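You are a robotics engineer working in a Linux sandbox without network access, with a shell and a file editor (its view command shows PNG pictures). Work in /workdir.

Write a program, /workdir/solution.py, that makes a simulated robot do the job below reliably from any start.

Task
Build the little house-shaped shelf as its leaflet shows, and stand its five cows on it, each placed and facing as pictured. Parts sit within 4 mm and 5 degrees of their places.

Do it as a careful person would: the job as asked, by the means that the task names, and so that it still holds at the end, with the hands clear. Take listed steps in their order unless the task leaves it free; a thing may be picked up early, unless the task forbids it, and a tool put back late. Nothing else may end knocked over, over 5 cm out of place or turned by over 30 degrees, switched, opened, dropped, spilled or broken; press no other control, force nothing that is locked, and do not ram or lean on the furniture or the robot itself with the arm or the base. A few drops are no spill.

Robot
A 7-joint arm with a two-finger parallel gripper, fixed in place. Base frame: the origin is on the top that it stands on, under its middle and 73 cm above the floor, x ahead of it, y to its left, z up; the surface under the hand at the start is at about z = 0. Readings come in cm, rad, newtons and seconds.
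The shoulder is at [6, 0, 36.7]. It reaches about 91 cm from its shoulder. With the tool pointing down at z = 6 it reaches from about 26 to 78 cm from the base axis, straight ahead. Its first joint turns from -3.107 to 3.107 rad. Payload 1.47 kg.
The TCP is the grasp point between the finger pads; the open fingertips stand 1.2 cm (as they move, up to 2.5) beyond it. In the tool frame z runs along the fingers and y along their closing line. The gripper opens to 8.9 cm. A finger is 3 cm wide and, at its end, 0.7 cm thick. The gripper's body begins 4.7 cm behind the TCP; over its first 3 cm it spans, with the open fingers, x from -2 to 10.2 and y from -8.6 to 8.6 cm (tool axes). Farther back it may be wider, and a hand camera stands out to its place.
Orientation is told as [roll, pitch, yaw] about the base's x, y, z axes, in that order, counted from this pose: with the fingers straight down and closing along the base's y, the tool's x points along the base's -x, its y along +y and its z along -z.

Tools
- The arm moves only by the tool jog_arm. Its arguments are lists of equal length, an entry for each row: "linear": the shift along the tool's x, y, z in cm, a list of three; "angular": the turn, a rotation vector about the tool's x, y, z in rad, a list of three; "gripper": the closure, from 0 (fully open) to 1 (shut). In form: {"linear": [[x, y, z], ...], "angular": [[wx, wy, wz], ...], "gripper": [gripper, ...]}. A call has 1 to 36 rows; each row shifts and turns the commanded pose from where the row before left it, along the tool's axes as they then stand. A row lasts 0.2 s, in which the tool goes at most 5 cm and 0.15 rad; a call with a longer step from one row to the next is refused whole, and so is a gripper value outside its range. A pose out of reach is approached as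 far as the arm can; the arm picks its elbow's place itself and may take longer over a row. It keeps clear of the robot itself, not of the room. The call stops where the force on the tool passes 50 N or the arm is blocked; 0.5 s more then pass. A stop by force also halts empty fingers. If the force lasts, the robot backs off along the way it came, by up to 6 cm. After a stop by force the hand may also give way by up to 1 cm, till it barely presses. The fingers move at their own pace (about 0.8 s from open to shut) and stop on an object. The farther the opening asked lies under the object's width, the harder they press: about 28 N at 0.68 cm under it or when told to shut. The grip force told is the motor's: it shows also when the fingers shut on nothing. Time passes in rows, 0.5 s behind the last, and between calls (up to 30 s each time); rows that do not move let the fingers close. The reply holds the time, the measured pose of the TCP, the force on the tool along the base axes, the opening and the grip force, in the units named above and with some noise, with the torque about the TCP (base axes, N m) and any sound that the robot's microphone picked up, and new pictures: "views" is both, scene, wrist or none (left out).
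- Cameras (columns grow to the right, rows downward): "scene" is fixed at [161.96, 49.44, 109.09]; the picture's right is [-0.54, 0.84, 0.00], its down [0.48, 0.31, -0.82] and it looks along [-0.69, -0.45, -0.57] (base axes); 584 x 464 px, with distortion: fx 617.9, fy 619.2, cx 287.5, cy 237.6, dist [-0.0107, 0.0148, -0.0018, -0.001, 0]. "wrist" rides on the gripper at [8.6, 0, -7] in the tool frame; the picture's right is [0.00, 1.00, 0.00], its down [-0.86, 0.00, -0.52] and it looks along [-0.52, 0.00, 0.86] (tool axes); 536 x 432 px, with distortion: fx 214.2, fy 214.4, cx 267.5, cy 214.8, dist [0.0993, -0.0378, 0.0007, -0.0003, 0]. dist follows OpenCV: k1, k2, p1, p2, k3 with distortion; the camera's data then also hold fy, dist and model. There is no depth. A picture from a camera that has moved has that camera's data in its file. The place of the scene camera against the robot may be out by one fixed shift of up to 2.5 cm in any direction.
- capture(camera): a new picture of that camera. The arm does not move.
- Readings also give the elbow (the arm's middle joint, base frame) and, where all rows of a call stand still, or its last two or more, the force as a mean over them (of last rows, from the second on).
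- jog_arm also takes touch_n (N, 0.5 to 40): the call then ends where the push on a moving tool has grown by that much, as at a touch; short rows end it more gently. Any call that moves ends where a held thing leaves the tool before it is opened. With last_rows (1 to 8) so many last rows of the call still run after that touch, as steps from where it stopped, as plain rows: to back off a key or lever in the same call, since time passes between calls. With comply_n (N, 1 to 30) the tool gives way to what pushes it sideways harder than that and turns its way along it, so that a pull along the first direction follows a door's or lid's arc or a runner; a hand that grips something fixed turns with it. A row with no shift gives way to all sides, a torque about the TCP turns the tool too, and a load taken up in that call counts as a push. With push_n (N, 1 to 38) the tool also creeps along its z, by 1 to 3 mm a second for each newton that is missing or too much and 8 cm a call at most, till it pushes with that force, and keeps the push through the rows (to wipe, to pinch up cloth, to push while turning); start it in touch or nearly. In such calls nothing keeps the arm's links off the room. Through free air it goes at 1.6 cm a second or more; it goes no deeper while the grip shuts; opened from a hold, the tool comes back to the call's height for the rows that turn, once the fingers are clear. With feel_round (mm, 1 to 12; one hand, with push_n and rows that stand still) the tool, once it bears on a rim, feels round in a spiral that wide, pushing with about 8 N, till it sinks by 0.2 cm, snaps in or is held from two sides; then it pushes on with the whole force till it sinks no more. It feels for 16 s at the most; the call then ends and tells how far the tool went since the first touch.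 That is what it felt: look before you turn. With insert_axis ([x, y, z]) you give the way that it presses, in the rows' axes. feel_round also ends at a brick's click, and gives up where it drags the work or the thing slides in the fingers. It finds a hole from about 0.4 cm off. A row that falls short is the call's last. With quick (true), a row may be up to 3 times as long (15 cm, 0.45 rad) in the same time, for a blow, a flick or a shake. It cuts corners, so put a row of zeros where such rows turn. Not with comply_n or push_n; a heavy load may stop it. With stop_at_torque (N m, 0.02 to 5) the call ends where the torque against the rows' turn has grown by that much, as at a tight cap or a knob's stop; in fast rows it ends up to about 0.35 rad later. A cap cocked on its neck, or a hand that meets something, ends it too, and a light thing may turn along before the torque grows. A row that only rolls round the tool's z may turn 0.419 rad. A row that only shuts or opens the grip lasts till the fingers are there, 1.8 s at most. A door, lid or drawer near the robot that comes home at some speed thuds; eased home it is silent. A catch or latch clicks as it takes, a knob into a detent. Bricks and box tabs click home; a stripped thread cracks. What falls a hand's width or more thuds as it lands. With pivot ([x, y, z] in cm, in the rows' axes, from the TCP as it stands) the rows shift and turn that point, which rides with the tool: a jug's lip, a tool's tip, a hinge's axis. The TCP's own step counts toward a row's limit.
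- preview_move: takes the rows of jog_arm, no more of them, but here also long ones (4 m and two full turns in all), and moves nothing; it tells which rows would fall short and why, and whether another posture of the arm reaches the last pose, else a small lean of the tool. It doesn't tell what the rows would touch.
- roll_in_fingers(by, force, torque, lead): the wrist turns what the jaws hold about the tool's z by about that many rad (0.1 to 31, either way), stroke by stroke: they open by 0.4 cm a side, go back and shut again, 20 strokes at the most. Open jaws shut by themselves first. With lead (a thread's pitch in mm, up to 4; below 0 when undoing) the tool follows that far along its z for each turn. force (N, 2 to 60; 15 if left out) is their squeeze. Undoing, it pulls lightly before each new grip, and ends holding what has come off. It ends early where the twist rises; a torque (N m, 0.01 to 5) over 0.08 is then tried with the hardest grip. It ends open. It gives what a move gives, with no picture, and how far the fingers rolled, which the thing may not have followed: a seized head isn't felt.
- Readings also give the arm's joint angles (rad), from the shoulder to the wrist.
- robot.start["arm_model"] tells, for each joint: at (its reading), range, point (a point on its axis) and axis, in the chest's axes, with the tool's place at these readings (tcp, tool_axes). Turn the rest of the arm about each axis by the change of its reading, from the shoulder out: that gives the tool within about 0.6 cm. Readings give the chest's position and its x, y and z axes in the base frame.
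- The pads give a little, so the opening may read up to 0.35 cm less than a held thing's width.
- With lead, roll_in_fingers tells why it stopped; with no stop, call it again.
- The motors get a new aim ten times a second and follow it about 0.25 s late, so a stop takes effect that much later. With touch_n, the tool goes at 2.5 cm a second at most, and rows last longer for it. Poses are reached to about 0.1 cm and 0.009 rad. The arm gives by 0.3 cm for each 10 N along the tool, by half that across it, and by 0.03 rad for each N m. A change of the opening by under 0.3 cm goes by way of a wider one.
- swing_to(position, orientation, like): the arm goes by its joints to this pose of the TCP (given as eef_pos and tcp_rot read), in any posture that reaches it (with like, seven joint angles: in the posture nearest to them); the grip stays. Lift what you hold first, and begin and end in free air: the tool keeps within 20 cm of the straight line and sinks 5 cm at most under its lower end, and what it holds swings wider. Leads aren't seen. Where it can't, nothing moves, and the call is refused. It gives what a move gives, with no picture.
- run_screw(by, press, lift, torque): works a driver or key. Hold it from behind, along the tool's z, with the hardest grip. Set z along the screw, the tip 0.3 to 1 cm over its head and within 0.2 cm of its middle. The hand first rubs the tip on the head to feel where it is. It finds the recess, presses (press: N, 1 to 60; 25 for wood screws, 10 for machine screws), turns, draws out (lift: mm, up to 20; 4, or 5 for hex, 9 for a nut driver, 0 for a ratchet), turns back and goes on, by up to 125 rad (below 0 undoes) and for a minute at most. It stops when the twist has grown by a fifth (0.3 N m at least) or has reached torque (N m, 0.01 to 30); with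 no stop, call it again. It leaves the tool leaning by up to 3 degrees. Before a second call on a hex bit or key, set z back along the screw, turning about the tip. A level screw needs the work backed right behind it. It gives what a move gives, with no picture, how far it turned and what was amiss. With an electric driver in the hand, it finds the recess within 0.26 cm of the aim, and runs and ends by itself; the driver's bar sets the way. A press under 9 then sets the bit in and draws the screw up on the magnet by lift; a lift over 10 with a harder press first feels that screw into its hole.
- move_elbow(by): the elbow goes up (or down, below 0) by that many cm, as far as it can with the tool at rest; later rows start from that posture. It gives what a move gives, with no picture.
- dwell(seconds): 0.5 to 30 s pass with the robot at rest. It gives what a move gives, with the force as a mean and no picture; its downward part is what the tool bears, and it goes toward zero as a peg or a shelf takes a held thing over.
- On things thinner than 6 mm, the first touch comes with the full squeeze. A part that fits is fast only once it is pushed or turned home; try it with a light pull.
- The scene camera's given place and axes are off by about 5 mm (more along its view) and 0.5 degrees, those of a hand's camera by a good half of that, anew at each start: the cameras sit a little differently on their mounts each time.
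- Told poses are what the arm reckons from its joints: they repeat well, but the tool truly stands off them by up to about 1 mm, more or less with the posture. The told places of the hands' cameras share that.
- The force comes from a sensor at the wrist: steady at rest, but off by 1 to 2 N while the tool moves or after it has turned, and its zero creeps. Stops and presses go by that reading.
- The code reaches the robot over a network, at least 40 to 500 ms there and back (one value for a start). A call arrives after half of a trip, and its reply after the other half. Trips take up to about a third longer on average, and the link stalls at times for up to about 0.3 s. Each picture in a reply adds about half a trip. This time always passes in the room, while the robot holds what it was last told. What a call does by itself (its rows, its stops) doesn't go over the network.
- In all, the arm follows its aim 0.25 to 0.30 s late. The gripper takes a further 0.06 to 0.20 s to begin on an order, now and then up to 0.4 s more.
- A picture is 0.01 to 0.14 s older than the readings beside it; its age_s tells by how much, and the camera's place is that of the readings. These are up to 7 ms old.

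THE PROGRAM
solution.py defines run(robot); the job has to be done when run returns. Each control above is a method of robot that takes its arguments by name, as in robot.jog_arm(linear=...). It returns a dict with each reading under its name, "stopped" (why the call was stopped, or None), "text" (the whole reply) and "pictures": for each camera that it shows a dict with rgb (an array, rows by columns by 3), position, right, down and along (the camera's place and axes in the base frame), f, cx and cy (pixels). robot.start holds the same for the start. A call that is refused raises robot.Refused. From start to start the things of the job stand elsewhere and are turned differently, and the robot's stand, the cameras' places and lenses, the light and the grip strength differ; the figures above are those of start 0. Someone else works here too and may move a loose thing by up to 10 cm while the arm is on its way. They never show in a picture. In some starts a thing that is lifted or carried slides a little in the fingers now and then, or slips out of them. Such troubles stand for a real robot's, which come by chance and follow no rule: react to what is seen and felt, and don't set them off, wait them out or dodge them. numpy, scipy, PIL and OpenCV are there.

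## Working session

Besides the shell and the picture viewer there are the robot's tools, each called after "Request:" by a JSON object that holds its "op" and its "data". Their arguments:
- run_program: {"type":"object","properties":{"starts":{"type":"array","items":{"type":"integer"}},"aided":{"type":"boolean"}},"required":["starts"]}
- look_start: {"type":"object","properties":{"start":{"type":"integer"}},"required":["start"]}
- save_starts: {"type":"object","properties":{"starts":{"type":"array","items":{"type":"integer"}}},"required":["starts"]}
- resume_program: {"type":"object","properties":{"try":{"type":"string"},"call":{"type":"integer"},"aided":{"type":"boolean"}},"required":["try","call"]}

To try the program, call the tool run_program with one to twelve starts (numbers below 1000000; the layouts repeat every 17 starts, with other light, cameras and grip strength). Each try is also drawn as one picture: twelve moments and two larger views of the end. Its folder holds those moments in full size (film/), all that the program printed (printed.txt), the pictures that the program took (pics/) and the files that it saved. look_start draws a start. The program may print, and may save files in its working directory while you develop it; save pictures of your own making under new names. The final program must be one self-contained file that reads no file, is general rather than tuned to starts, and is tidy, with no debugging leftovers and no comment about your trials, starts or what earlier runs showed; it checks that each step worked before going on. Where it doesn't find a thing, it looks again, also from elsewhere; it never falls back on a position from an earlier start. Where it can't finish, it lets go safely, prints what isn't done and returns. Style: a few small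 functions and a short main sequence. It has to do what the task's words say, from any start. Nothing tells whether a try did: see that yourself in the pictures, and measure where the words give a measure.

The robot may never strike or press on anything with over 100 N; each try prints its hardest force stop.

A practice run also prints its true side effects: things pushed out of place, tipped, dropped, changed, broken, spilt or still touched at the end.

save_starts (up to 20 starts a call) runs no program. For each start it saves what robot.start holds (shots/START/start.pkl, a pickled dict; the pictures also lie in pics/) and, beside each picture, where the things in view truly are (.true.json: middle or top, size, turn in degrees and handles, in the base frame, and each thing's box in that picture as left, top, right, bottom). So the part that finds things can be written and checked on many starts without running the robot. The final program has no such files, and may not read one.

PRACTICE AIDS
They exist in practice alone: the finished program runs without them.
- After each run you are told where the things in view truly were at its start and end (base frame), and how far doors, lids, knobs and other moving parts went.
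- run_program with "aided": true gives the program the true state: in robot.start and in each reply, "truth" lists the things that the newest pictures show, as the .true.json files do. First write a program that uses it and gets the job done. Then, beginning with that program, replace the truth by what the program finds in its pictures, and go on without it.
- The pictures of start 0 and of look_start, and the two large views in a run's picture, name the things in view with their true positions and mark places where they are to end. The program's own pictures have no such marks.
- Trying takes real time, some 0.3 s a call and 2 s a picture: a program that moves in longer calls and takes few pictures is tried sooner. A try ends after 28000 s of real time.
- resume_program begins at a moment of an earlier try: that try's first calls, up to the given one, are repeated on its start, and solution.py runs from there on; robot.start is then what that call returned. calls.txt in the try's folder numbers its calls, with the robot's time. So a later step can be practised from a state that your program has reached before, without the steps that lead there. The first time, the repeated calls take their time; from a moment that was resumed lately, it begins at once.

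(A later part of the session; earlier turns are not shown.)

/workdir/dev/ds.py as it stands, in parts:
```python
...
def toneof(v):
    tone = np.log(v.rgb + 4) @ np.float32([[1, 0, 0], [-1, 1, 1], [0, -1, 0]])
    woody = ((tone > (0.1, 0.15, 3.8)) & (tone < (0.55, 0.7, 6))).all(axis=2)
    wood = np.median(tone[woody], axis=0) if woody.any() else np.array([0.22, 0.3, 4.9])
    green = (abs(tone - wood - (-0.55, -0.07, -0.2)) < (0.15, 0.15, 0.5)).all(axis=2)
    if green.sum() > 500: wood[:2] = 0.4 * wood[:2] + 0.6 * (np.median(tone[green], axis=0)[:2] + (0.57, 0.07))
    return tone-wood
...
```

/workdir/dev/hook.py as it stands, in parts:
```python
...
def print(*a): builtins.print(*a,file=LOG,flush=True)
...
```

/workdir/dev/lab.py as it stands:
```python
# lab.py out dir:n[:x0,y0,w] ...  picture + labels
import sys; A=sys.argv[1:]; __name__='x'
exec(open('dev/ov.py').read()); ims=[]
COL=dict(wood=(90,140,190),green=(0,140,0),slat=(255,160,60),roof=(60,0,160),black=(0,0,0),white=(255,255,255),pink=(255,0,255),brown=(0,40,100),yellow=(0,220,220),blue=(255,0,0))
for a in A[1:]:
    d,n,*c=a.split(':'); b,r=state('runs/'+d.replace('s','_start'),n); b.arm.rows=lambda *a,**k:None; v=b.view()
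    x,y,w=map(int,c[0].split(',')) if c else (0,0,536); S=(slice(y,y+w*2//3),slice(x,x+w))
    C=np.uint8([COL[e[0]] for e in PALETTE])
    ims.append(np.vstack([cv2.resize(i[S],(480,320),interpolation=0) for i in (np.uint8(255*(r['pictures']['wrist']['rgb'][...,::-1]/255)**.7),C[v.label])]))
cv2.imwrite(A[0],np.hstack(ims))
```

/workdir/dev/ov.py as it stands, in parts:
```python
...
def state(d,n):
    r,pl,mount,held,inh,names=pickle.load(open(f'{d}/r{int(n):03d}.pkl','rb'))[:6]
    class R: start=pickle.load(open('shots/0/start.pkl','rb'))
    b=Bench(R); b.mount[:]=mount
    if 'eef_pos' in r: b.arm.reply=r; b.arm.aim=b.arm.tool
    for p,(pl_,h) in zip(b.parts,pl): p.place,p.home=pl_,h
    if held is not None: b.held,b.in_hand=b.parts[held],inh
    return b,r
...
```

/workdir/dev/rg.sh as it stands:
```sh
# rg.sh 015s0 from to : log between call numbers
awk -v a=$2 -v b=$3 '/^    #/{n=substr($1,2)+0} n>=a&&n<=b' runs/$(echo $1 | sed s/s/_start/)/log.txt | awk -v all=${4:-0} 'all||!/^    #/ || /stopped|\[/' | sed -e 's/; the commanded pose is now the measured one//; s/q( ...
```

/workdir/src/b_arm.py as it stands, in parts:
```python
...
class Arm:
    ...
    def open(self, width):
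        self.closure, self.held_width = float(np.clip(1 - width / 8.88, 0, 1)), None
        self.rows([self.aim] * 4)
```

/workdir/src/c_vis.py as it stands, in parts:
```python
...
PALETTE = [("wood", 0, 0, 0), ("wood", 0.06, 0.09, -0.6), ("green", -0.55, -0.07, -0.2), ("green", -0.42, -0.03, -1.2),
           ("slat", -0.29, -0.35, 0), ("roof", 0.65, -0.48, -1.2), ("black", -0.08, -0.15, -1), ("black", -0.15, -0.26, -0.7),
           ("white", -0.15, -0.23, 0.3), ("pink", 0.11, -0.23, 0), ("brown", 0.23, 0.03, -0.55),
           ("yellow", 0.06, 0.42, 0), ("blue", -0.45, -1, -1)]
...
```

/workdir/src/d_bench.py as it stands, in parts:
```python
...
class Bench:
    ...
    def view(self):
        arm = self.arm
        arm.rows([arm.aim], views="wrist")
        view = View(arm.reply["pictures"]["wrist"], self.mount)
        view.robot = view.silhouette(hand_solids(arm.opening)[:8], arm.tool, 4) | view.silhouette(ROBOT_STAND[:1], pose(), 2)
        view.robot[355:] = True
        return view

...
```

View /workdir/v/a.png

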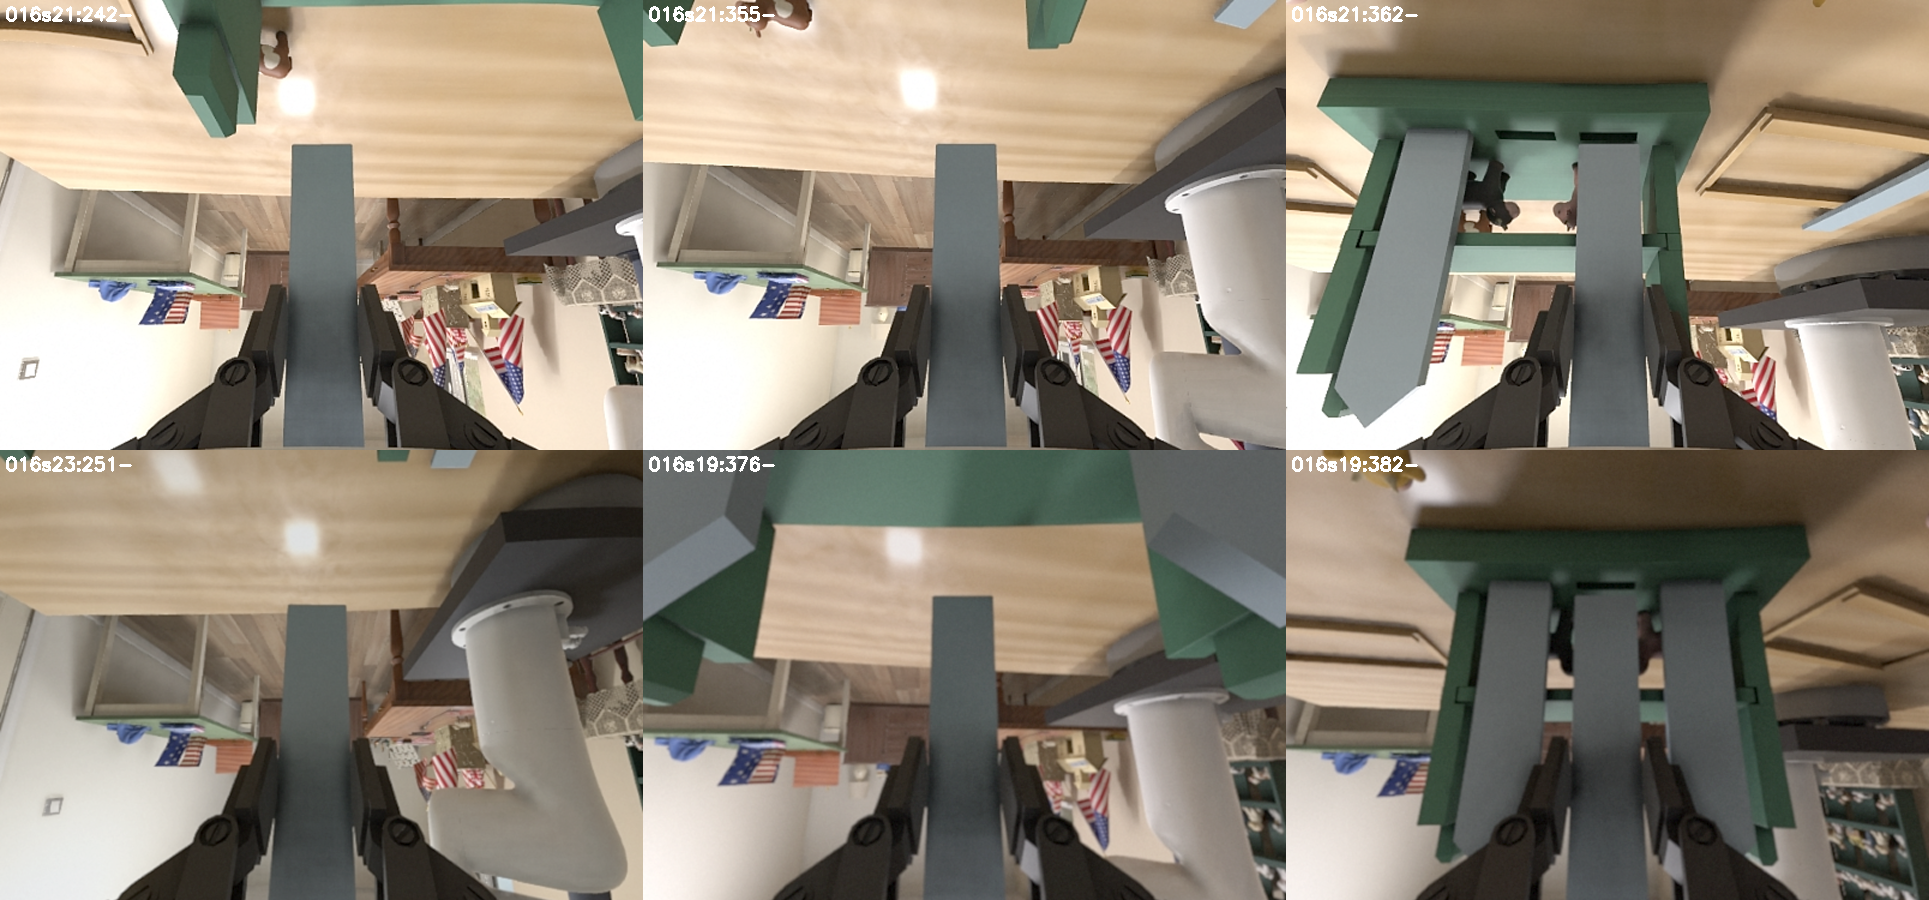

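```bash
cd /workdir; for d in runs/015_start15 runs/016_start{17,19,21,22,23}; do awk '/^PLAN/{if(p&&s)print s; s=""; p=/slat/} p&&/push.* to 0.80/{s=s" "$6"/"$7} END{}' $d/log.txt | sed 's/)//g; s/\([ /-]\)0\./\1./g; s/\(\.[0-9][0-9]\)[0-9]/\1/g' | awk '{n=NF; o=""; for(i=1;i<=n;i++) if(i<7||i==n) o=o" "$i; print o}' | tr '\n' '|'; echo; done; cat > /tmp/t.py <<'EOF'
import sys; __name__='x'
exec(open('dev/ds.py').read().split('out=[]')[0]); np.set_printoptions(suppress=True,precision=2,linewidth=200)
for a in '21:242 21:362 23:251 23:226 19:376 19:382 19:264 23:367'.split():
    s,n=a.split(':'); b,r=state('runs/016_start'+s,n); b.arm.rows=lambda *a,**k:None; v=b.view(); T=toneof(v)
    print(a,*[(T[y:y+10,262:272].mean((0,1)),PALETTE[v.label[y,267]][0]) for y in (145,200)])
EOF
python /tmp/t.py | sed 's/array//g; s/, dtype=float32//g'
```

```text
 .02/.91| -.05/.88| -.04/1.72 .09/1.74 -.05/.85|
 -.02/1.53 .05/1.59 -.03/.84| -.03/.82| -.02/.80|
 -.01/1.48 -.02/1.49 -.02/.62| .03/.95| .00/1.51 .02/.91|
 .05/1.82 .00/1.83 -.10/1.82 .03/1.82 -.03/1.83 -.03/1.82 .18/.84| .02/1.40 .08/1.40 .01/1.39 .16/1.41 .06/1.40 -.08/1.42 -.08/.91| .12/.87|
 -.05/.92|
 .02/.92| -.01/1.47 .01/1.48 -.07/1.47 .04/1.50 -.05/1.43 -.07/1.46 -.15/.75| .04/1.59 .05/1.58 -.06/1.58 .02/1.58 -.11/1.61 -.05/1.59 .26/.82|
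21:242 (([-0.28, -0.25, -0.54]), 'slat') (([-0.26, -0.26, -0.53]), 'slat')
21:362 (([-0.3 , -0.29, -0.19]), 'slat') (([-0.31, -0.3 , -0.22]), 'slat')
23:251 (([-0.25, -0.19, -0.54]), 'slat') (([-0.22, -0.18, -0.56]), 'black')
23:226 (([-0.24, -0.22, -0.63]), 'black') (([-0.23, -0.21, -0.6 ]), 'black')
19:376 (([-0.31, -0.24, -0.61]), 'slat') (([-0.31, -0.23, -0.58]), 'slat')
19:382 (([-0.26, -0.24, -0.38]), 'slat') (([-0.26, -0.25, -0.35]), 'slat')
19:264 (([-0.23, -0.26, -0.37]), 'slat') (([-0.23, -0.26, -0.43]), 'slat')
23:367 (([-0.26, -0.33, -0.14]), 'slat') (([-0.25, -0.27, -0.35]), 'slat')
```

```bash
cd /workdir; for x in 17 19 21 23; do grep -B3 'cow did not stay' runs/016_start$x/log.txt | grep -e check -e TRUE | cut -c1-90; done; grep -B4 'plinth is not' runs/016_start21/log.txt | grep -v '^    #' | cut -c1-100; for x in 20 23 24; do grep -B5 'slat did not stay' runs/016_start$x/log.txt | grep -v '^    #' | cut -c1-90; done
```

```text
  check#402 brown  q0.23 v0.68 c0.00 (0.18 -0.07 0.00)(-0.0 0.1 0.8)
  check#471 white  q0.42 v0.71 c0.00 (-0.02 -0.25 -0.02)(0.2 0.1 4.1)
  check#456 brown  q0.24 v0.65 c0.00 (0.07 -0.01 -0.02)(0.0 -0.1 -0.1)
  check#600 brown  q0.38 v0.70 c0.00 (0.03 -0.08 -0.01)(-0.0 0.0 0.9)
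  check#596 brown  q0.41 v0.63 c0.00 (-0.04 -0.03 -0.02)(-0.0 0.0 0.0)
      TRUE grooved side board (-8.8 -0.5 9.4) 0.0 0
      TRUE little white cow (4.0 -0.9 13.0) 1.0 13
  house#661 q0.58 v0.18 (0.00 0.00 0.00)(-0.0 0.0 -0.0)
Setback: the plinth is not where it was
--
      TRUE little white cow (4.0 -0.8 13.1) 0.0 13
  house#709 q0.37 v0.18 (-0.00 0.00 0.00)(0.0 0.0 -0.0)
Setback: the plinth is not where it was
      TRUE pointed back slat (-5.2 2.8 9.3) 0.0 1
      TRUE sliding shelf board (-0.0 -0.4 9.1) 0.0 0
      TRUE little black cow (-3.9 -0.5 4.6) 1.0 0
      TRUE little pink cow (4.0 -0.5 4.6) 0.0 0
  check#258 slat q0.34 v0.68 c0.00 (0.01 0.20 -0.02)(-0.3 -0.4 -0.6)
Setback: the slat did not stay where it was put
      TRUE grooved side board (8.8 -0.4 9.4) 0.0 0
      TRUE pointed back slat (-5.2 2.9 9.3) 0.0 0
      TRUE pointed back slat (5.2 3.2 9.3) 0.0 2
      TRUE little pink cow (3.9 -0.6 4.6) 1.0 0
  check#327 slat q0.33 v0.68 c0.00 (-0.01 0.32 0.00)(-0.5 -0.1 -0.3)
Setback: the slat did not stay where it was put
      TRUE grooved side board (-8.8 -0.5 9.4) -1.0 0
      TRUE pointed back slat (5.3 3.3 9.3) 0.0 2
  check#330 slat q0.26 v0.68 c0.00 (0.08 0.37 -0.00)(-0.4 0.1 0.3)
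Setback: the slat did not stay where it was put
```

```bash
cd /workdir; rm -f v/a.png; ls runs/016_start19/r45?.pkl | tr '\n' ' '; python dev/lab.py v/a.png 016s19:454:130,100,300 016s19:456:130,100,300 016s21:709
```

```text
runs/016_start19/r454.pkl runs/016_start19/r456.pkl 
```

View /workdir/v/a.png

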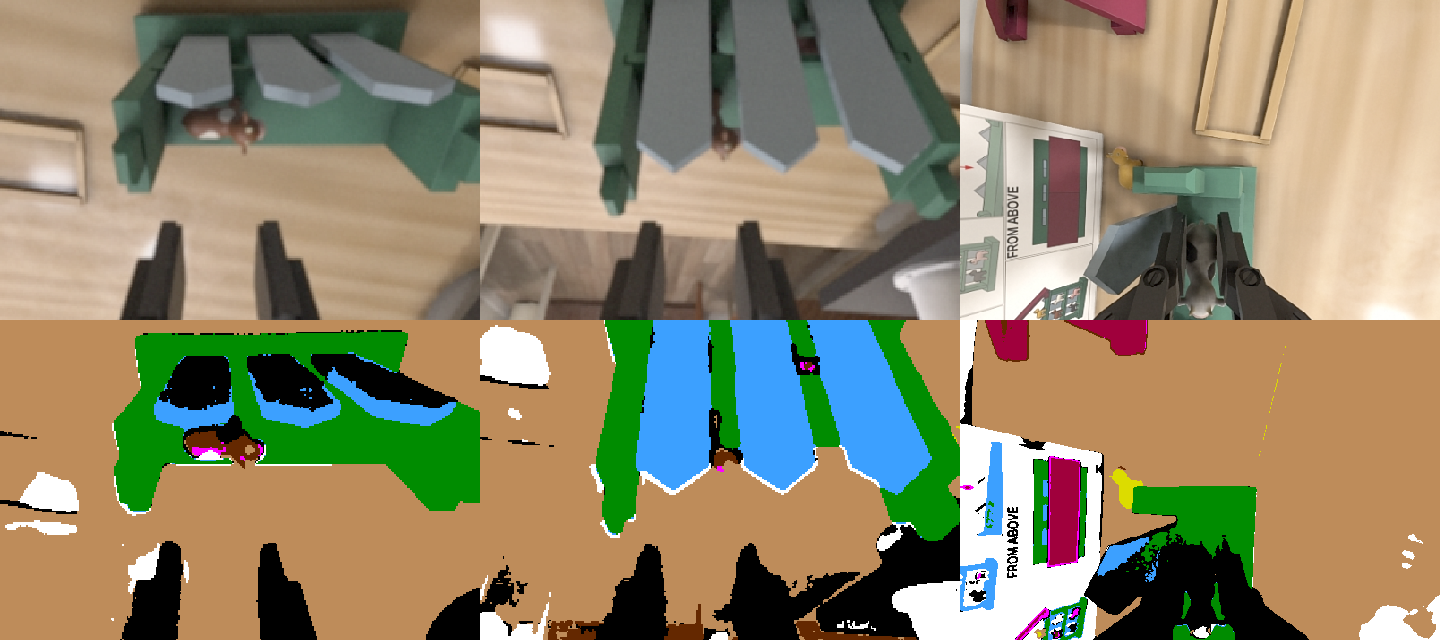

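```bash
cd /workdir; sh dev/rg.sh 016s17 522 527 1 | cut -c1-110; sh dev/rg.sh 016s24 420 425 1 | cut -c1-110; grep -n 'force on the tool passed\|50 N' runs/016_start24/log.txt | cut -c1-150; echo; sh dev/rg.sh 016s26 187 260 | grep -v -e 'check.*cow' -e 'TRUE.*cow'| cut -c1-100; echo; sh dev/rg.sh 016s22 228 268 | grep -v 'TRUE.*cow' | cut -c1-100
```

```text
#522 jog 4  t1012 (64.88 -45.97 5.29) F(.1 -.0 -.0) w .0 20.4   
#523 jog 29 touch=4 t1017 (64.96 -46.03 3.80) F(-.3 .1 .6) w .0 20.5  st 23 
#524 jog 20 touch=15 t1022 (58.77 -40.89 3.79) F(-.0 .0 -.2) w .0 20.5   
#525 jog 3  t1023 (58.72 -40.92 5.12) F(-.2 .2 -.1) w .0 20.2   
#526 jog 1  t1024 (58.73 -40.91 7.08) F(.0 .1 .3) w .0 20.8   
#527 swi 0  t1026 (51.67 -25.24 15.54) F(.1 .2 -.1) w .0 20.0   
#420 jog 4  t830 (21.85 -25.53 5.57) F(-.5 .1 -.4) w .0 20.4   
#421 jog 32 touch=4 t836 (21.83 -25.56 3.71) F(-.2 -.2 1.1) w .0 20.7  st 26 
#422 jog 20 touch=15 t841 (17.80 -32.36 3.74) F(.1 .1 -.2) w .0 20.9   
#423 jog 4  t842 (17.82 -32.35 5.24) F(.4 .3 -.6) w .0 20.6   
#424 jog 2  t844 (17.86 -32.34 9.29) F(.1 -.2 -.4) w .0 20.9   
#425 swi 0  t846 (21.33 -32.84 16.78) F(.1 .0 -.5) w .0 20.6   
786:    #593 jog 20 touch=15 t1214 (18.93 -29.68 3.45) F(-1.0 -0.7 6.3) w 0.95 1.8 q(-1.3 0.4 -0.1 2.6 1.8 0.7 -3.0) stopped in row 14: the force on t
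787:    #594 jog 4  t1216 (18.95 -29.62 4.98) F(-0.8 -0.3 -0.4) w 0.0 0.1 q(-1.3 0.4 -0.1 2.7 1.8 0.6 -2.9)  ['stops so far: 1, the hardest at 50 N']
788:    #595 jog 2  t1217 (18.98 -29.59 9.04) F(0.0 -0.1 0.1) w 0.0 0.1 q(-1.3 0.2 -0.1 2.7 1.6 0.6 -2.7)  ['stops so far: 1, the hardest at 50 N']
789:    #596 swi 0  t1219 (22.52 -30.75 16.84) F(0.1 0.0 -0.5) w 0.0 0.0 q(-1.5 -0.1 0.1 2.8 1.6 0.7 -1.7)  ['stops so far: 1, the hardest at 50 N']
790:    #597 swi 0  t1221 (23.69 -30.07 22.39) F(-1.1 0.4 0.6) w 0.0 0.0 q(-1.6 -0.4 0.2 2.9 1.5 0.8 -0.7)  ['stops so far: 1, the hardest at 50 N']
791:    #598 swi 0  t1223 (22.62 -28.40 24.64) F(-1.7 0.2 1.8) w 0.0 0.0 q(-1.8 -0.6 0.4 2.9 1.4 0.9 0.3)  ['stops so far: 1, the hardest at 50 N']
792:    #599 swi 0  t1225 (19.27 -26.60 23.85) F(-3.1 0.7 2.5) w 0.0 0.0 q(-1.9 -0.9 0.6 3.0 1.3 1.0 1.3)  ['stops so far: 1, the hardest at 50 N']
793:    #600 jog 1  t1226 (19.29 -26.59 23.75) F(-3.0 0.8 2.8) w 0.0 0.0 q(-1.9 -0.9 0.6 3.0 1.3 1.0 1.3)  ['stops so far: 1, the hardest at 50 N']
794:    #601 jog 1 views=wrist t1227 (19.29 -26.59 23.75) F(-3.2 1.0 2.9) w 0.0 0.0 q(-1.9 -0.9 0.6 3.0 1.3 1.0 1.3)  ['stops so far: 1, the hardest a
795:    #602 swi 0  t1229 (21.37 -32.86 25.29) F(-2.7 0.6 2.5) w 0.0 0.0 q(-1.3 -0.2 -0.0 2.5 0.6 0.9 1.2)  ['stops so far: 1, the hardest at 50 N']
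796:    #603 jog 1 views=wrist t1230 (21.35 -32.89 25.36) F(-3.0 1.0 2.5) w 0.0 0.0 q(-1.3 -0.2 -0.0 2.5 0.6 0.9 1.2)  ['stops so far: 1, the hardest 
799:    #604 swi 0  t1232 (19.35 -26.15 16.13) F(-2.4 0.9 2.2) w 0.0 0.2 q(-1.1 -0.3 -0.0 2.9 0.3 0.5 1.6)  ['stops so far: 1, the hardest at 50 N']
800:    #605 jog 1 views=wrist t1233 (19.35 -26.15 16.12) F(-2.4 0.3 2.3) w 0.0 0.2 q(-1.1 -0.3 -0.0 2.9 0.3 0.5 1.6)  ['stops so far: 1, the hardest 
801:    #606 swi 0  t1236 (17.44 -32.05 18.14) F(-1.5 0.1 1.5) w 0.0 0.1 q(-1.3 -0.3 0.1 2.9 -0.6 0.3 1.7)  ['stops so far: 1, the hardest at 50 N']
802:    #607 swi 0  t1237 (20.57 -30.47 18.39) F(-0.5 0.5 0.5) w 0.0 0.2 q(-1.4 -0.3 0.1 2.9 -1.4 0.0 1.8)  ['stops so far: 1, the hardest at 50 N']
803:    #608 swi 0  t1239 (18.74 -21.00 15.36) F(-0.1 1.2 0.5) w 0.0 0.1 q(-1.6 -0.3 0.2 3.0 -2.2 -0.2 1.9)  ['stops so far: 1, the hardest at 50 N']
804:    #609 jog 1 views=wrist t1240 (18.75 -21.03 15.34) F(-0.4 0.6 0.5) w 0.0 0.0 q(-1.6 -0.3 0.2 2.9 -2.2 -0.2 1.9)  ['stops so far: 1, the hardest
805:    #610 swi 0  t1242 (20.68 -29.23 17.62) F(-0.0 0.2 0.2) w 0.0 0.0 q(-1.5 -0.3 0.1 2.9 -1.6 -0.0 0.9)  ['stops so far: 1, the hardest at 50 N']
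806:    #611 swi 0  t1244 (19.13 -33.21 18.65) F(-0.3 0.8 0.2) w 0.0 0.1 q(-1.4 -0.2 0.1 2.9 -1.0 0.2 -0.1)  ['stops so far: 1, the hardest at 50 N']
807:    #612 swi 0  t1246 (17.90 -31.97 17.53) F(-0.6 1.3 0.7) w 0.0 0.1 q(-1.2 -0.2 0.0 2.8 -0.5 0.4 -1.1)  ['stops so far: 1, the hardest at 50 N']
808:    #613 swi 0  t1248 (20.68 -26.82 16.24) F(-0.5 0.5 0.7) w 0.0 0.0 q(-1.1 -0.2 -0.0 2.8 0.1 0.6 -2.1)  ['stops so far: 1, the hardest at 50 N']
809:    #614 jog 1 views=wrist t1249 (20.66 -26.79 16.23) F(-0.6 0.3 0.6) w 0.0 0.0 q(-1.1 -0.2 -0.0 2.8 0.1 0.6 -2.1)  ['stops so far: 1, the hardest
812:    #615 jog 2  t1255 (20.66 -26.76 19.27) F(-0.4 0.5 -0.0) w 0.0 0.1 q(-1.1 -0.3 -0.0 2.8 0.1 0.7 -2.1)  ['stops so far: 1, the hardest at 50 N']
813:    #616 jog 4  t1257 (20.63 -26.80 19.26) F(-0.7 0.9 0.2) w 5.96 0.0 q(-1.1 -0.3 -0.0 2.8 0.1 0.7 -2.1)  ['stops so far: 1, the hardest at 50 N']
814:    #617 swi 0  t1259 (20.84 -26.73 19.38) F(-1.1 0.9 0.5) w 5.96 0.0 q(-1.1 -0.3 -0.0 2.8 0.1 0.7 -1.0)  ['stops so far: 1, the hardest at 50 N']
815:    #618 swi 0  t1261 (20.89 -26.62 19.38) F(-0.6 1.0 0.6) w 5.96 0.1 q(-1.1 -0.3 -0.0 2.8 0.1 0.7 0.1)  ['stops so far: 1, the hardest at 50 N']
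816:    #619 swi 0  t1263 (20.99 -26.59 19.49) F(-2.2 0.3 1.8) w 5.96 0.3 q(-1.1 -0.3 -0.0 2.8 0.0 0.7 1.3)  ['stops so far: 1, the hardest at 50 N']
817:    #620 swi 0  t1266 (21.08 -26.51 19.63) F(-2.9 0.6 2.6) w 5.96 0.0 q(-1.1 -0.3 0.0 2.8 0.0 0.7 2.3)  ['stops so far: 1, the hardest at 50 N']
818:    #621 jog 7  t1268 (21.08 -26.49 4.64) F(-3.0 0.4 3.2) w 5.96 0.0 q(-1.1 0.3 0.0 2.8 -0.0 0.0 2.4)  ['stops so far: 1, the hardest at 50 N']
819:    #622 jog 1 views=wrist t1268 (21.07 -26.44 4.63) F(-3.1 0.5 2.6) w 5.96 0.1 q(-1.1 0.3 0.0 2.8 -0.0 0.0 2.4)  ['stops so far: 1, the hardest a
822:    #623 jog 4  t1271 (21.08 -26.45 4.63) F(-3.2 0.5 2.8) w 0.0 21.5 q(-1.1 0.3 0.0 2.8 -0.0 0.0 2.4)  ['stops so far: 1, the hardest at 50 N']
823:    #624 jog 31 touch=4 t1277 (21.09 -26.48 2.99) F(0.3 0.0 0.5) w 0.0 21.9 q(-1.1 0.4 0.0 2.8 0.0 -0.0 2.4) stopped in row 23 ['stops so far: 1, 
824:    #625 jog 21 touch=15 t1282 (19.79 -34.39 2.97) F(-0.0 0.1 0.1) w 0.0 21.5 q(-1.2 0.5 0.0 2.6 0.0 0.1 2.2)  ['stops so far: 1, the hardest at 5
825:    #626 jog 3  t1283 (19.80 -34.44 4.44) F(-0.0 0.2 0.4) w 0.0 22.1 q(-1.2 0.4 0.0 2.6 0.0 0.2 2.2)  ['stops so far: 1, the hardest at 50 N']
826:    #627 jog 3  t1284 (19.80 -34.38 11.46) F(0.1 0.1 -0.1) w 0.0 21.8 q(-1.2 0.1 -0.0 2.6 0.0 0.4 2.2)  ['stops so far: 1, the hardest at 50 N']
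827:    #628 swi 0  t1286 (21.73 -27.64 25.35) F(0.0 -0.0 -0.2) w 0.0 21.8 q(-1.2 -0.7 -0.0 2.9 0.5 0.6 2.0)  ['stops so far: 1, the hardest at 50 N']
828:    #629 jog 1 views=wrist t1287 (21.72 -27.66 25.35) F(-0.1 0.1 0.1) w 0.0 21.8 q(-1.2 -0.7 -0.0 2.9 0.5 0.6 2.0)  ['stops so far: 1, the hardest
829:    #630 swi 0  t1289 (21.30 -32.84 25.35) F(0.7 0.3 -0.8) w 0.0 21.8 q(-1.3 -0.2 -0.0 2.5 0.5 0.9 1.2)  ['stops so far: 1, the hardest at 50 N']
830:    #631 jog 1 views=wrist t1290 (21.31 -32.79 25.34) F(0.5 0.2 -0.5) w 0.0 22.4 q(-1.3 -0.2 -0.0 2.5 0.5 0.9 1.2)  ['stops so far: 1, the hardest
833:    #632 swi 0  t1293 (18.94 -26.78 16.24) F(0.1 -0.1 -0.2) w 0.0 22.0 q(-1.2 -0.3 -0.0 2.9 0.3 0.5 1.6)  ['stops so far: 1, the hardest at 50 N']
834:    #633 jog 1 views=wrist t1294 (18.94 -26.82 16.27) F(0.5 -0.1 -0.3) w 0.0 21.6 q(-1.2 -0.3 -0.0 2.9 0.3 0.5 1.6)  ['stops so far: 1, the hardes
835:    #634 swi 0  t1296 (20.85 -27.54 16.27) F(1.4 0.0 -1.2) w 0.0 22.1 q(-1.0 -0.2 -0.1 2.7 0.1 0.6 0.8)  ['stops so far: 1, the hardest at 50 N']
836:    #635 swi 0  t1298 (22.25 -28.37 16.26) F(2.0 0.1 -1.6) w 0.0 21.9 q(-0.9 -0.1 -0.1 2.6 -0.0 0.7 0.0)  ['stops so far: 1, the hardest at 50 N']
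837:    #636 jog 1 views=wrist t1299 (22.23 -28.36 16.27) F(2.0 -0.1 -1.4) w 0.0 21.6 q(-0.9 -0.1 -0.1 2.6 -0.0 0.7 0.0)  ['stops so far: 1, the harde
838:    #637 swi 0  t1301 (21.41 -27.87 16.29) F(2.6 -0.6 -2.1) w 0.0 21.6 q(-1.0 -0.1 -0.1 2.7 0.1 0.6 -1.1)  ['stops so far: 1, the hardest at 50 N'
839:    #638 swi 0  t1303 (20.27 -27.58 16.34) F(2.9 0.0 -1.9) w 0.0 22.0 q(-1.1 -0.2 -0.1 2.8 0.1 0.6 -2.1)  ['stops so far: 1, the hardest at 50 N']
840:    #639 jog 1 views=wrist t1304 (20.24 -27.56 16.31) F(2.2 -0.1 -2.1) w 0.0 22.1 q(-1.1 -0.2 -0.1 2.8 0.1 0.6 -2.1)  ['stops so far: 1, the harde
843:    #640 jog 4  t1311 (20.24 -27.56 16.31) F(2.5 -0.1 -2.1) w 5.99 0.1 q(-1.1 -0.2 -0.1 2.8 0.1 0.6 -2.1)  ['stops so far: 1, the hardest at 50 N'
844:    #641 swi 0  t1313 (20.29 -27.48 15.45) F(2.6 0.3 -2.4) w 5.99 0.0 q(-1.1 -0.2 -0.0 2.8 0.1 0.5 -1.0)  ['stops so far: 1, the hardest at 50 N']
845:    #642 swi 0  t1315 (20.56 -27.42 14.64) F(2.1 -0.0 -1.9) w 5.99 0.0 q(-1.2 -0.1 0.1 2.8 0.1 0.5 0.1)  ['stops so far: 1, the hardest at 50 N']
846:    #643 swi 0  t1317 (20.69 -27.20 13.91) F(1.3 -0.0 -1.3) w 5.99 0.1 q(-1.1 -0.1 0.1 2.8 0.0 0.4 1.2)  ['stops so far: 1, the hardest at 50 N']
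847:    #644 swi 0  t1320 (20.95 -26.97 13.10) F(0.1 0.2 0.1) w 5.99 0.1 q(-1.1 -0.1 0.0 2.8 0.0 0.4 2.4)  ['stops so far: 1, the hardest at 50 N']
848:    #645 jog 4  t1321 (20.97 -26.94 5.11) F(-0.2 -0.2 -0.1) w 5.99 0.1 q(-1.1 0.3 0.0 2.8 0.0 0.1 2.3)  ['stops so far: 1, the hardest at 50 N']
849:    #646 jog 1 views=wrist t1322 (20.97 -26.93 5.14) F(-0.3 -0.3 -0.1) w 5.99 0.0 q(-1.1 0.3 0.0 2.8 0.0 0.1 2.3)  ['stops so far: 1, the hardest 
852:    #647 jog 4  t1325 (20.97 -26.93 5.14) F(0.0 -0.5 -0.1) w 0.0 21.6 q(-1.1 0.3 0.0 2.8 0.0 0.1 2.3)  ['stops so far: 1, the hardest at 50 N']
853:    #648 jog 36 touch=4 t1331 (20.58 -26.82 3.13) F(0.2 0.3 0.7) w 0.0 21.3 q(-1.4 0.4 0.3 2.8 0.0 -0.1 2.2) stopped in row 27 ['stops so far: 1, 
854:    #649 jog 21 touch=15 t1336 (19.15 -34.77 3.20) F(-0.1 0.1 -0.7) w 0.0 21.5 q(-1.5 0.5 0.2 2.6 0.0 0.1 2.1)  ['stops so far: 1, the hardest at 
855:    #650 jog 4  t1337 (19.15 -34.73 4.80) F(-0.4 -0.3 -0.5) w 0.0 20.9 q(-1.5 0.4 0.3 2.6 0.0 0.1 2.1)  ['stops so far: 1, the hardest at 50 N']
856:    #651 jog 3  t1338 (19.17 -34.74 9.81) F(-0.1 0.6 -0.4) w 0.0 21.0 q(-1.6 0.2 0.4 2.6 0.1 0.3 2.0)  ['stops so far: 1, the hardest at 50 N']
857:    #652 swi 0  t1341 (19.26 -26.61 23.85) F(-0.1 -0.0 -0.4) w 0.0 21.3 q(-1.9 -0.9 0.6 3.0 1.3 1.0 1.3)  ['stops so far: 1, the hardest at 50 N']
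858:    #653 jog 1  t1342 (19.29 -26.55 23.75) F(-0.2 0.1 -0.1) w 0.0 21.3 q(-1.9 -0.9 0.6 3.0 1.3 1.0 1.3)  ['stops so far: 1, the hardest at 50 N']
859:    #654 jog 1 views=wrist t1343 (19.29 -26.55 23.75) F(-0.2 -0.4 -0.4) w 0.0 21.6 q(-1.9 -0.9 0.6 3.0 1.3 1.0 1.3)  ['stops so far: 1, the hardes
860:    #655 swi 0  t1345 (21.35 -32.89 25.34) F(0.1 -0.3 -0.8) w 0.0 21.4 q(-1.3 -0.2 -0.0 2.5 0.6 0.9 1.2)  ['stops so far: 1, the hardest at 50 N']
861:    #656 jog 1 views=wrist t1346 (21.34 -32.85 25.36) F(0.0 -0.1 -0.4) w 0.0 21.1 q(-1.3 -0.2 -0.0 2.5 0.6 0.9 1.2)  ['stops so far: 1, the hardes
864:    #657 swi 0  t1348 (18.74 -27.28 16.16) F(0.4 0.1 -0.7) w 0.0 21.3 q(-1.2 -0.2 -0.0 2.9 0.3 0.5 1.6)  ['stops so far: 1, the hardest at 50 N']
865:    #658 jog 1 views=wrist t1349 (18.73 -27.30 16.18) F(0.3 0.0 -0.7) w 0.0 21.6 q(-1.2 -0.2 -0.0 2.9 0.3 0.5 1.6)  ['stops so far: 1, the hardest
866:    #659 swi 0  t1351 (20.65 -28.02 16.25) F(1.3 -0.4 -1.3) w 0.0 21.5 q(-1.0 -0.1 -0.1 2.7 0.1 0.6 0.8)  ['stops so far: 1, the hardest at 50 N']
867:    #660 swi 0  t1353 (22.08 -28.93 16.18) F(1.7 -0.3 -1.8) w 0.0 21.4 q(-0.9 -0.0 -0.1 2.6 -0.0 0.7 0.0)  ['stops so far: 1, the hardest at 50 N'
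868:    #661 jog 1 views=wrist t1354 (22.04 -28.91 16.15) F(1.7 0.0 -2.1) w 0.0 21.6 q(-0.9 -0.0 -0.1 2.6 -0.0 0.7 0.0)  ['stops so far: 1, the hardes
869:    #662 swi 0  t1356 (21.17 -28.35 16.21) F(2.3 -0.5 -2.4) w 0.0 21.3 q(-1.0 -0.1 -0.1 2.7 0.1 0.6 -1.1)  ['stops so far: 1, the hardest at 50 N'
870:    #663 swi 0  t1358 (20.02 -28.00 16.25) F(2.2 -0.5 -2.5) w 0.0 21.3 q(-1.1 -0.2 -0.1 2.8 0.1 0.6 -2.1)  ['stops so far: 1, the hardest at 50 N'
871:    #664 jog 1 views=wrist t1359 (20.02 -28.01 16.25) F(2.4 -0.3 -2.2) w 0.0 21.7 q(-1.1 -0.2 -0.1 2.8 0.1 0.6 -2.1)  ['stops so far: 1, the harde
874:    #665 jog 4  t1366 (20.02 -28.01 16.24) F(2.1 0.1 -2.1) w 6.05 0.0 q(-1.1 -0.2 -0.1 2.8 0.1 0.6 -2.1)  ['stops so far: 1, the hardest at 50 N']
875:    #666 swi 0  t1368 (20.19 -27.84 15.56) F(2.4 -0.3 -2.3) w 6.05 0.1 q(-1.1 -0.1 -0.0 2.8 0.1 0.5 -1.0)  ['stops so far: 1, the hardest at 50 N'
876:    #667 swi 0  t1370 (20.41 -27.68 14.92) F(2.2 0.2 -1.9) w 6.05 0.0 q(-1.2 -0.1 0.1 2.8 0.1 0.5 0.1)  ['stops so far: 1, the hardest at 50 N']
877:    #668 swi 0  t1373 (20.57 -27.52 14.24) F(0.9 -0.0 -1.3) w 6.05 0.1 q(-1.1 -0.1 0.1 2.8 0.1 0.5 1.2)  ['stops so far: 1, the hardest at 50 N']
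878:    #669 swi 0  t1375 (20.83 -27.13 13.63) F(-0.1 0.4 -0.2) w 6.05 0.1 q(-1.1 -0.1 0.0 2.8 0.0 0.4 2.4)  ['stops so far: 1, the hardest at 50 N']
879:    #670 jog 4  t1376 (20.81 -27.20 4.63) F(-0.1 0.1 -0.3) w 6.05 0.1 q(-1.1 0.3 0.0 2.8 0.0 0.1 2.3)  ['stops so far: 1, the hardest at 50 N']
880:    #671 jog 1 views=wrist t1377 (20.79 -27.16 4.64) F(0.0 -0.1 -0.2) w 6.05 0.2 q(-1.1 0.3 0.0 2.8 0.0 0.1 2.3)  ['stops so far: 1, the hardest a
883:    #672 jog 4  t1380 (20.79 -27.16 4.64) F(-0.0 0.1 -0.0) w 0.0 23.3 q(-1.1 0.3 0.0 2.8 0.0 0.1 2.3)  ['stops so far: 1, the hardest at 50 N']
884:    #673 jog 31 touch=4 t1385 (20.84 -27.19 2.99) F(0.2 -0.2 0.2) w 0.0 23.0 q(-1.1 0.4 0.0 2.8 0.0 0.0 2.3) stopped in row 23 ['stops so far: 1, 
885:    #674 jog 21 touch=15 t1390 (19.31 -35.10 3.02) F(-0.4 0.4 -0.4) w 0.0 22.7 q(-1.2 0.5 0.0 2.5 0.0 0.1 2.2)  ['stops so far: 1, the hardest at 
886:    #675 jog 3  t1392 (19.31 -35.01 4.39) F(-0.2 0.1 -0.5) w 0.0 22.8 q(-1.2 0.4 -0.0 2.6 0.0 0.2 2.2)  ['stops so far: 1, the hardest at 50 N']
887:    #676 jog 3  t1393 (19.33 -35.02 11.39) F(0.2 0.3 -0.0) w 0.0 22.7 q(-1.2 0.2 -0.0 2.6 0.0 0.4 2.2)  ['stops so far: 1, the hardest at 50 N']
888:    #677 swi 0  t1395 (19.07 -28.54 20.44) F(-0.1 0.6 -0.2) w 0.0 23.0 q(-1.6 -0.4 0.3 2.8 0.6 0.7 1.8)  ['stops so far: 1, the hardest at 50 N']
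889:    #678 swi 0  t1396 (19.27 -26.64 23.79) F(0.1 0.1 -0.3) w 0.0 22.4 q(-1.9 -0.9 0.6 3.0 1.3 1.0 1.3)  ['stops so far: 1, the hardest at 50 N']
890:    #679 jog 1  t1397 (19.26 -26.53 23.82) F(0.3 -0.2 -0.3) w 0.0 22.9 q(-1.9 -0.9 0.6 3.0 1.3 1.0 1.3)  ['stops so far: 1, the hardest at 50 N']
891:    #680 jog 1 views=wrist t1398 (19.25 -26.53 23.82) F(0.0 -0.1 -0.4) w 0.0 22.5 q(-1.9 -0.9 0.6 3.0 1.3 1.0 1.3)  ['stops so far: 1, the hardest
892:    #681 swi 0  t1400 (21.32 -32.88 25.31) F(0.6 0.5 -0.8) w 0.0 22.6 q(-1.3 -0.2 -0.0 2.5 0.5 0.9 1.2)  ['stops so far: 1, the hardest at 50 N']
893:    #682 jog 1 views=wrist t1401 (21.34 -32.83 25.34) F(0.5 0.0 -0.6) w 0.0 22.6 q(-1.3 -0.2 -0.0 2.5 0.6 0.9 1.2)  ['stops so far: 1, the hardest
896:    #683 swi 0  t1404 (18.70 -27.48 16.21) F(0.6 -0.1 -0.7) w 0.0 22.3 q(-1.2 -0.2 -0.0 2.9 0.3 0.5 1.6)  ['stops so far: 1, the hardest at 50 N']
897:    #684 jog 1 views=wrist t1405 (18.69 -27.49 16.21) F(0.7 -0.0 -0.7) w 0.0 22.5 q(-1.2 -0.2 -0.0 2.9 0.3 0.5 1.6)  ['stops so far: 1, the hardes
900:    #685 swi 0  t1407 (20.51 -28.24 16.30) F(1.2 -0.0 -1.5) w 0.0 22.9 q(-1.1 -0.1 -0.1 2.7 0.1 0.6 0.8)  ['stops so far: 1, the hardest at 50 N']
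901:    #686 swi 0  t1409 (21.95 -29.09 16.27) F(2.0 0.3 -2.0) w 0.0 22.8 q(-1.0 -0.0 -0.1 2.6 -0.0 0.7 0.0)  ['stops so far: 1, the hardest at 50 N']
902:    #687 jog 1 views=wrist t1410 (21.94 -29.10 16.28) F(2.5 -0.0 -2.0) w 0.0 23.3 q(-1.0 -0.0 -0.1 2.6 -0.0 0.7 0.0)  ['stops so far: 1, the harde
903:    #688 swi 0  t1412 (21.15 -28.56 16.33) F(2.4 -0.1 -2.7) w 0.0 22.6 q(-0.9 -0.1 -0.2 2.7 0.0 0.7 -1.0)  ['stops so far: 1, the hardest at 50 N'
904:    #689 swi 0  t1414 (19.97 -28.24 16.32) F(2.5 0.3 -2.2) w 0.0 22.3 q(-1.1 -0.2 -0.1 2.8 0.1 0.6 -2.1)  ['stops so far: 1, the hardest at 50 N']
905:    #690 jog 1 views=wrist t1415 (19.97 -28.25 16.32) F(2.4 -0.0 -2.1) w 0.0 22.4 q(-1.1 -0.2 -0.1 2.8 0.1 0.6 -2.1)  ['stops so far: 1, the harde
908:    #691 jog 4  t1422 (19.97 -28.25 16.31) F(2.2 -0.0 -2.2) w 6.05 0.1 q(-1.1 -0.2 -0.1 2.8 0.1 0.6 -2.1)  ['stops so far: 1, the hardest at 50 N'
909:    #692 swi 0  t1425 (20.12 -28.16 15.63) F(2.5 0.1 -2.2) w 6.05 0.1 q(-1.2 -0.1 0.0 2.8 0.1 0.6 -1.0)  ['stops so far: 1, the hardest at 50 N']
910:    #693 swi 0  t1427 (20.20 -28.03 14.92) F(2.1 0.2 -2.0) w 6.05 0.1 q(-1.2 -0.1 0.0 2.8 0.1 0.5 0.1)  ['stops so far: 1, the hardest at 50 N']
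911:    #694 swi 0  t1429 (20.43 -27.91 14.27) F(1.0 0.2 -1.4) w 6.05 0.1 q(-1.1 -0.1 0.0 2.8 0.0 0.5 1.2)  ['stops so far: 1, the hardest at 50 N']
912:    #695 swi 0  t1431 (20.62 -27.63 13.69) F(0.2 0.1 -0.7) w 6.05 0.1 q(-1.2 -0.1 0.1 2.8 0.0 0.4 2.3)  ['stops so far: 1, the hardest at 50 N']
913:    #696 jog 4  t1432 (20.55 -27.59 4.63) F(-0.1 -0.5 -0.4) w 6.05 0.1 q(-1.1 0.3 0.0 2.8 -0.1 0.1 2.4)  ['stops so far: 1, the hardest at 50 N']
914:    #697 jog 1 views=wrist t1433 (20.56 -27.60 4.66) F(-0.0 0.1 -0.4) w 6.05 0.1 q(-1.1 0.3 0.0 2.8 -0.1 0.1 2.4)  ['stops so far: 1, the hardest 
917:    #698 jog 4  t1436 (20.56 -27.60 4.65) F(-0.1 -0.1 -0.3) w 0.0 22.8 q(-1.1 0.3 0.0 2.8 -0.1 0.1 2.4)  ['stops so far: 1, the hardest at 50 N']
918:    #699 jog 31 touch=4 t1442 (20.60 -27.64 2.98) F(-0.1 -0.0 0.4) w 0.0 22.6 q(-1.1 0.4 0.0 2.8 -0.1 0.0 2.4) stopped in row 25 ['stops so far: 1
919:    #700 jog 21 touch=15 t1447 (19.26 -35.54 2.99) F(0.6 0.1 -0.2) w 0.0 22.5 q(-1.3 0.5 0.0 2.5 -0.1 0.1 2.3)  ['stops so far: 1, the hardest at 
920:    #701 jog 3  t1448 (19.24 -35.53 4.41) F(0.5 -0.2 -0.3) w 0.0 22.4 q(-1.3 0.4 0.0 2.5 -0.1 0.2 2.3)  ['stops so far: 1, the hardest at 50 N']
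921:    #702 jog 4  t1450 (19.21 -35.59 4.40) F(0.3 -0.6 0.0) w 0.4 0.0 q(-1.3 0.4 0.0 2.5 -0.1 0.2 2.3)  ['stops so far: 1, the hardest at 50 N']
922:    #703 jog 4  t1451 (19.23 -35.56 5.81) F(0.1 0.1 -0.0) w 0.4 0.1 q(-1.3 0.4 0.0 2.6 -0.1 0.2 2.3)  ['stops so far: 1, the hardest at 50 N']

check#187 pink c q0.49 v1.00 c0.00 (-.04 -.07 -.01)(.1 -.7 1.2)
PLAN#187 shelf board : 4 g1 home
check#193 shelf  q0.15 v0.73 c0.00 (2.72 .08 .02)(.0 .0 -.8)
find#193 shelf  True  q0.99 v0.72 (.65 8.48 -.02)(-.0 -.0 -.9) 
find#193 shelf  True  q0.99 v0.72 (-.01 .03 .04)(-.0 -.0 .1) 
Setback: the shelf board is not where it was
find#211 shelf  True FALLEN q0.93 v1.00 (20.3 -32.8 .6)(-93 0 0) [([20.4, -32.9, .5], -93.0, 0)]
PLAN#211 shelf board : 4 g22 home
check#217 shelf  q0.96 v0.69 c0.00 (-.03 .05 .03)(.0 -.0 -.1)
find#217 shelf  True  q0.97 v0.69 (.05 .03 .03)(-.0 -.0 -.1) 
check#221 shelf  q0.93 v0.36 c0.00 (-.01 -.02 .02)(.0 -.0 -.2)
#236 jog 17 touch=4 t445 (25.31 -44.22 11.20) F(-.4 -.3 -.5) w 5.62 26.1  st 15 
push#236 to 4.80 at (.052 .065 5.186) TOUCH
TRUE green plinth (31.1 -39.4 1.1) .0 0
TRUE side (8.9 -.5 9.4) 1.0 0
push#242 to 4.80 at (.026 .054 4.736) 
push#244 to 3.60 at (.015 .056 3.585) 
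TRUE side (8.8 -.5 9.4) 1.0 0
TRUE shelf (.0 -4.1 9.1) 1.0 0
push#246 to 2.20 at (.033 .058 2.130) 
TRUE side (8.9 -.5 9.4) 1.0 0
TRUE shelf (.0 -2.6 9.1) 1.0 0
push#250 to .00 at (-.000 .068 -.029) 
TRUE side (-9.1 -.5 9.4) .0 3
TRUE side (9.0 -.5 9.4) 1.0 1
TRUE shelf (-.1 -1.0 9.1) 9.0 0
house#253 q0.81 v0.35 (.16 .02 .00)(-.0 .1 -.1)
check#253 shelf  q0.00 v0.12 c0.00 (.00 .00 .00)(.0 .0 -.0)
Setback: the shelf board did not stay where it was put

hold#229 q0.23/0.81 v0.54 (.00 .19 -.55)(-2.4 -.0 -.0)
house#229 q0.00 v0.01 (.00 .00 .00)(.0 -.0 .0)
TRUE slat (-5.3 3.6 30.4) .0 3
hold#232 q0.93/0.96 v0.54 (-.02 -.11 .11)(1.5 .1 -.0)
TRUE slat (-5.2 2.7 11.9) .0 3
hold#236 q0.76/0.85 v0.54 (.01 -.31 .13)(3.8 -.1 .0)
house#236 q0.77 v0.68 (-.01 -.04 -.00)(.0 -.0 .8)
push#241 to .80 at (.017 -.052 .929) 
push#242 to -.10 at (.012 -.008 .021) 
TRUE side (8.8 -.5 9.4) .0 0
TRUE side (-8.9 -.4 9.4) .0 0
TRUE slat (-5.2 2.6 9.3) .0 2
TRUE shelf (-.0 -.5 9.1) .0 0
check#245 slat q0.53 v0.72 c0.00 (-.06 .59 -.07)(.5 -.3 -.7)
#248 jog 4  t479 (46.55 -34.16 11.85) F(.0 .1 .1) w .0 17.2  st 3: the held thing left the tool 
Setback: the slat is not properly between the fingers
TRUE green plinth (40.9 -29.1 1.1) .0 0
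TRUE side (8.8 -.6 9.4) .0 0
TRUE side (-8.8 -.5 9.4) .0 0
TRUE shelf (-.1 -.6 9.1) .0 0
TRUE side (8.8 -.5 9.4) .0 0
TRUE side (-8.8 -.6 9.4) .0 0
TRUE slat (-5.2 2.5 9.3) .0 2
TRUE shelf (-.0 -.6 9.1) .0 0
find#268 slat True FALLEN q0.86 v0.74 (46.3 -31.2 9.5)(98 -88 -3) [([46.3, -31.2, 9.3], 5.0, 2), ([1
PLAN#268 slat : 8 g1 home
```

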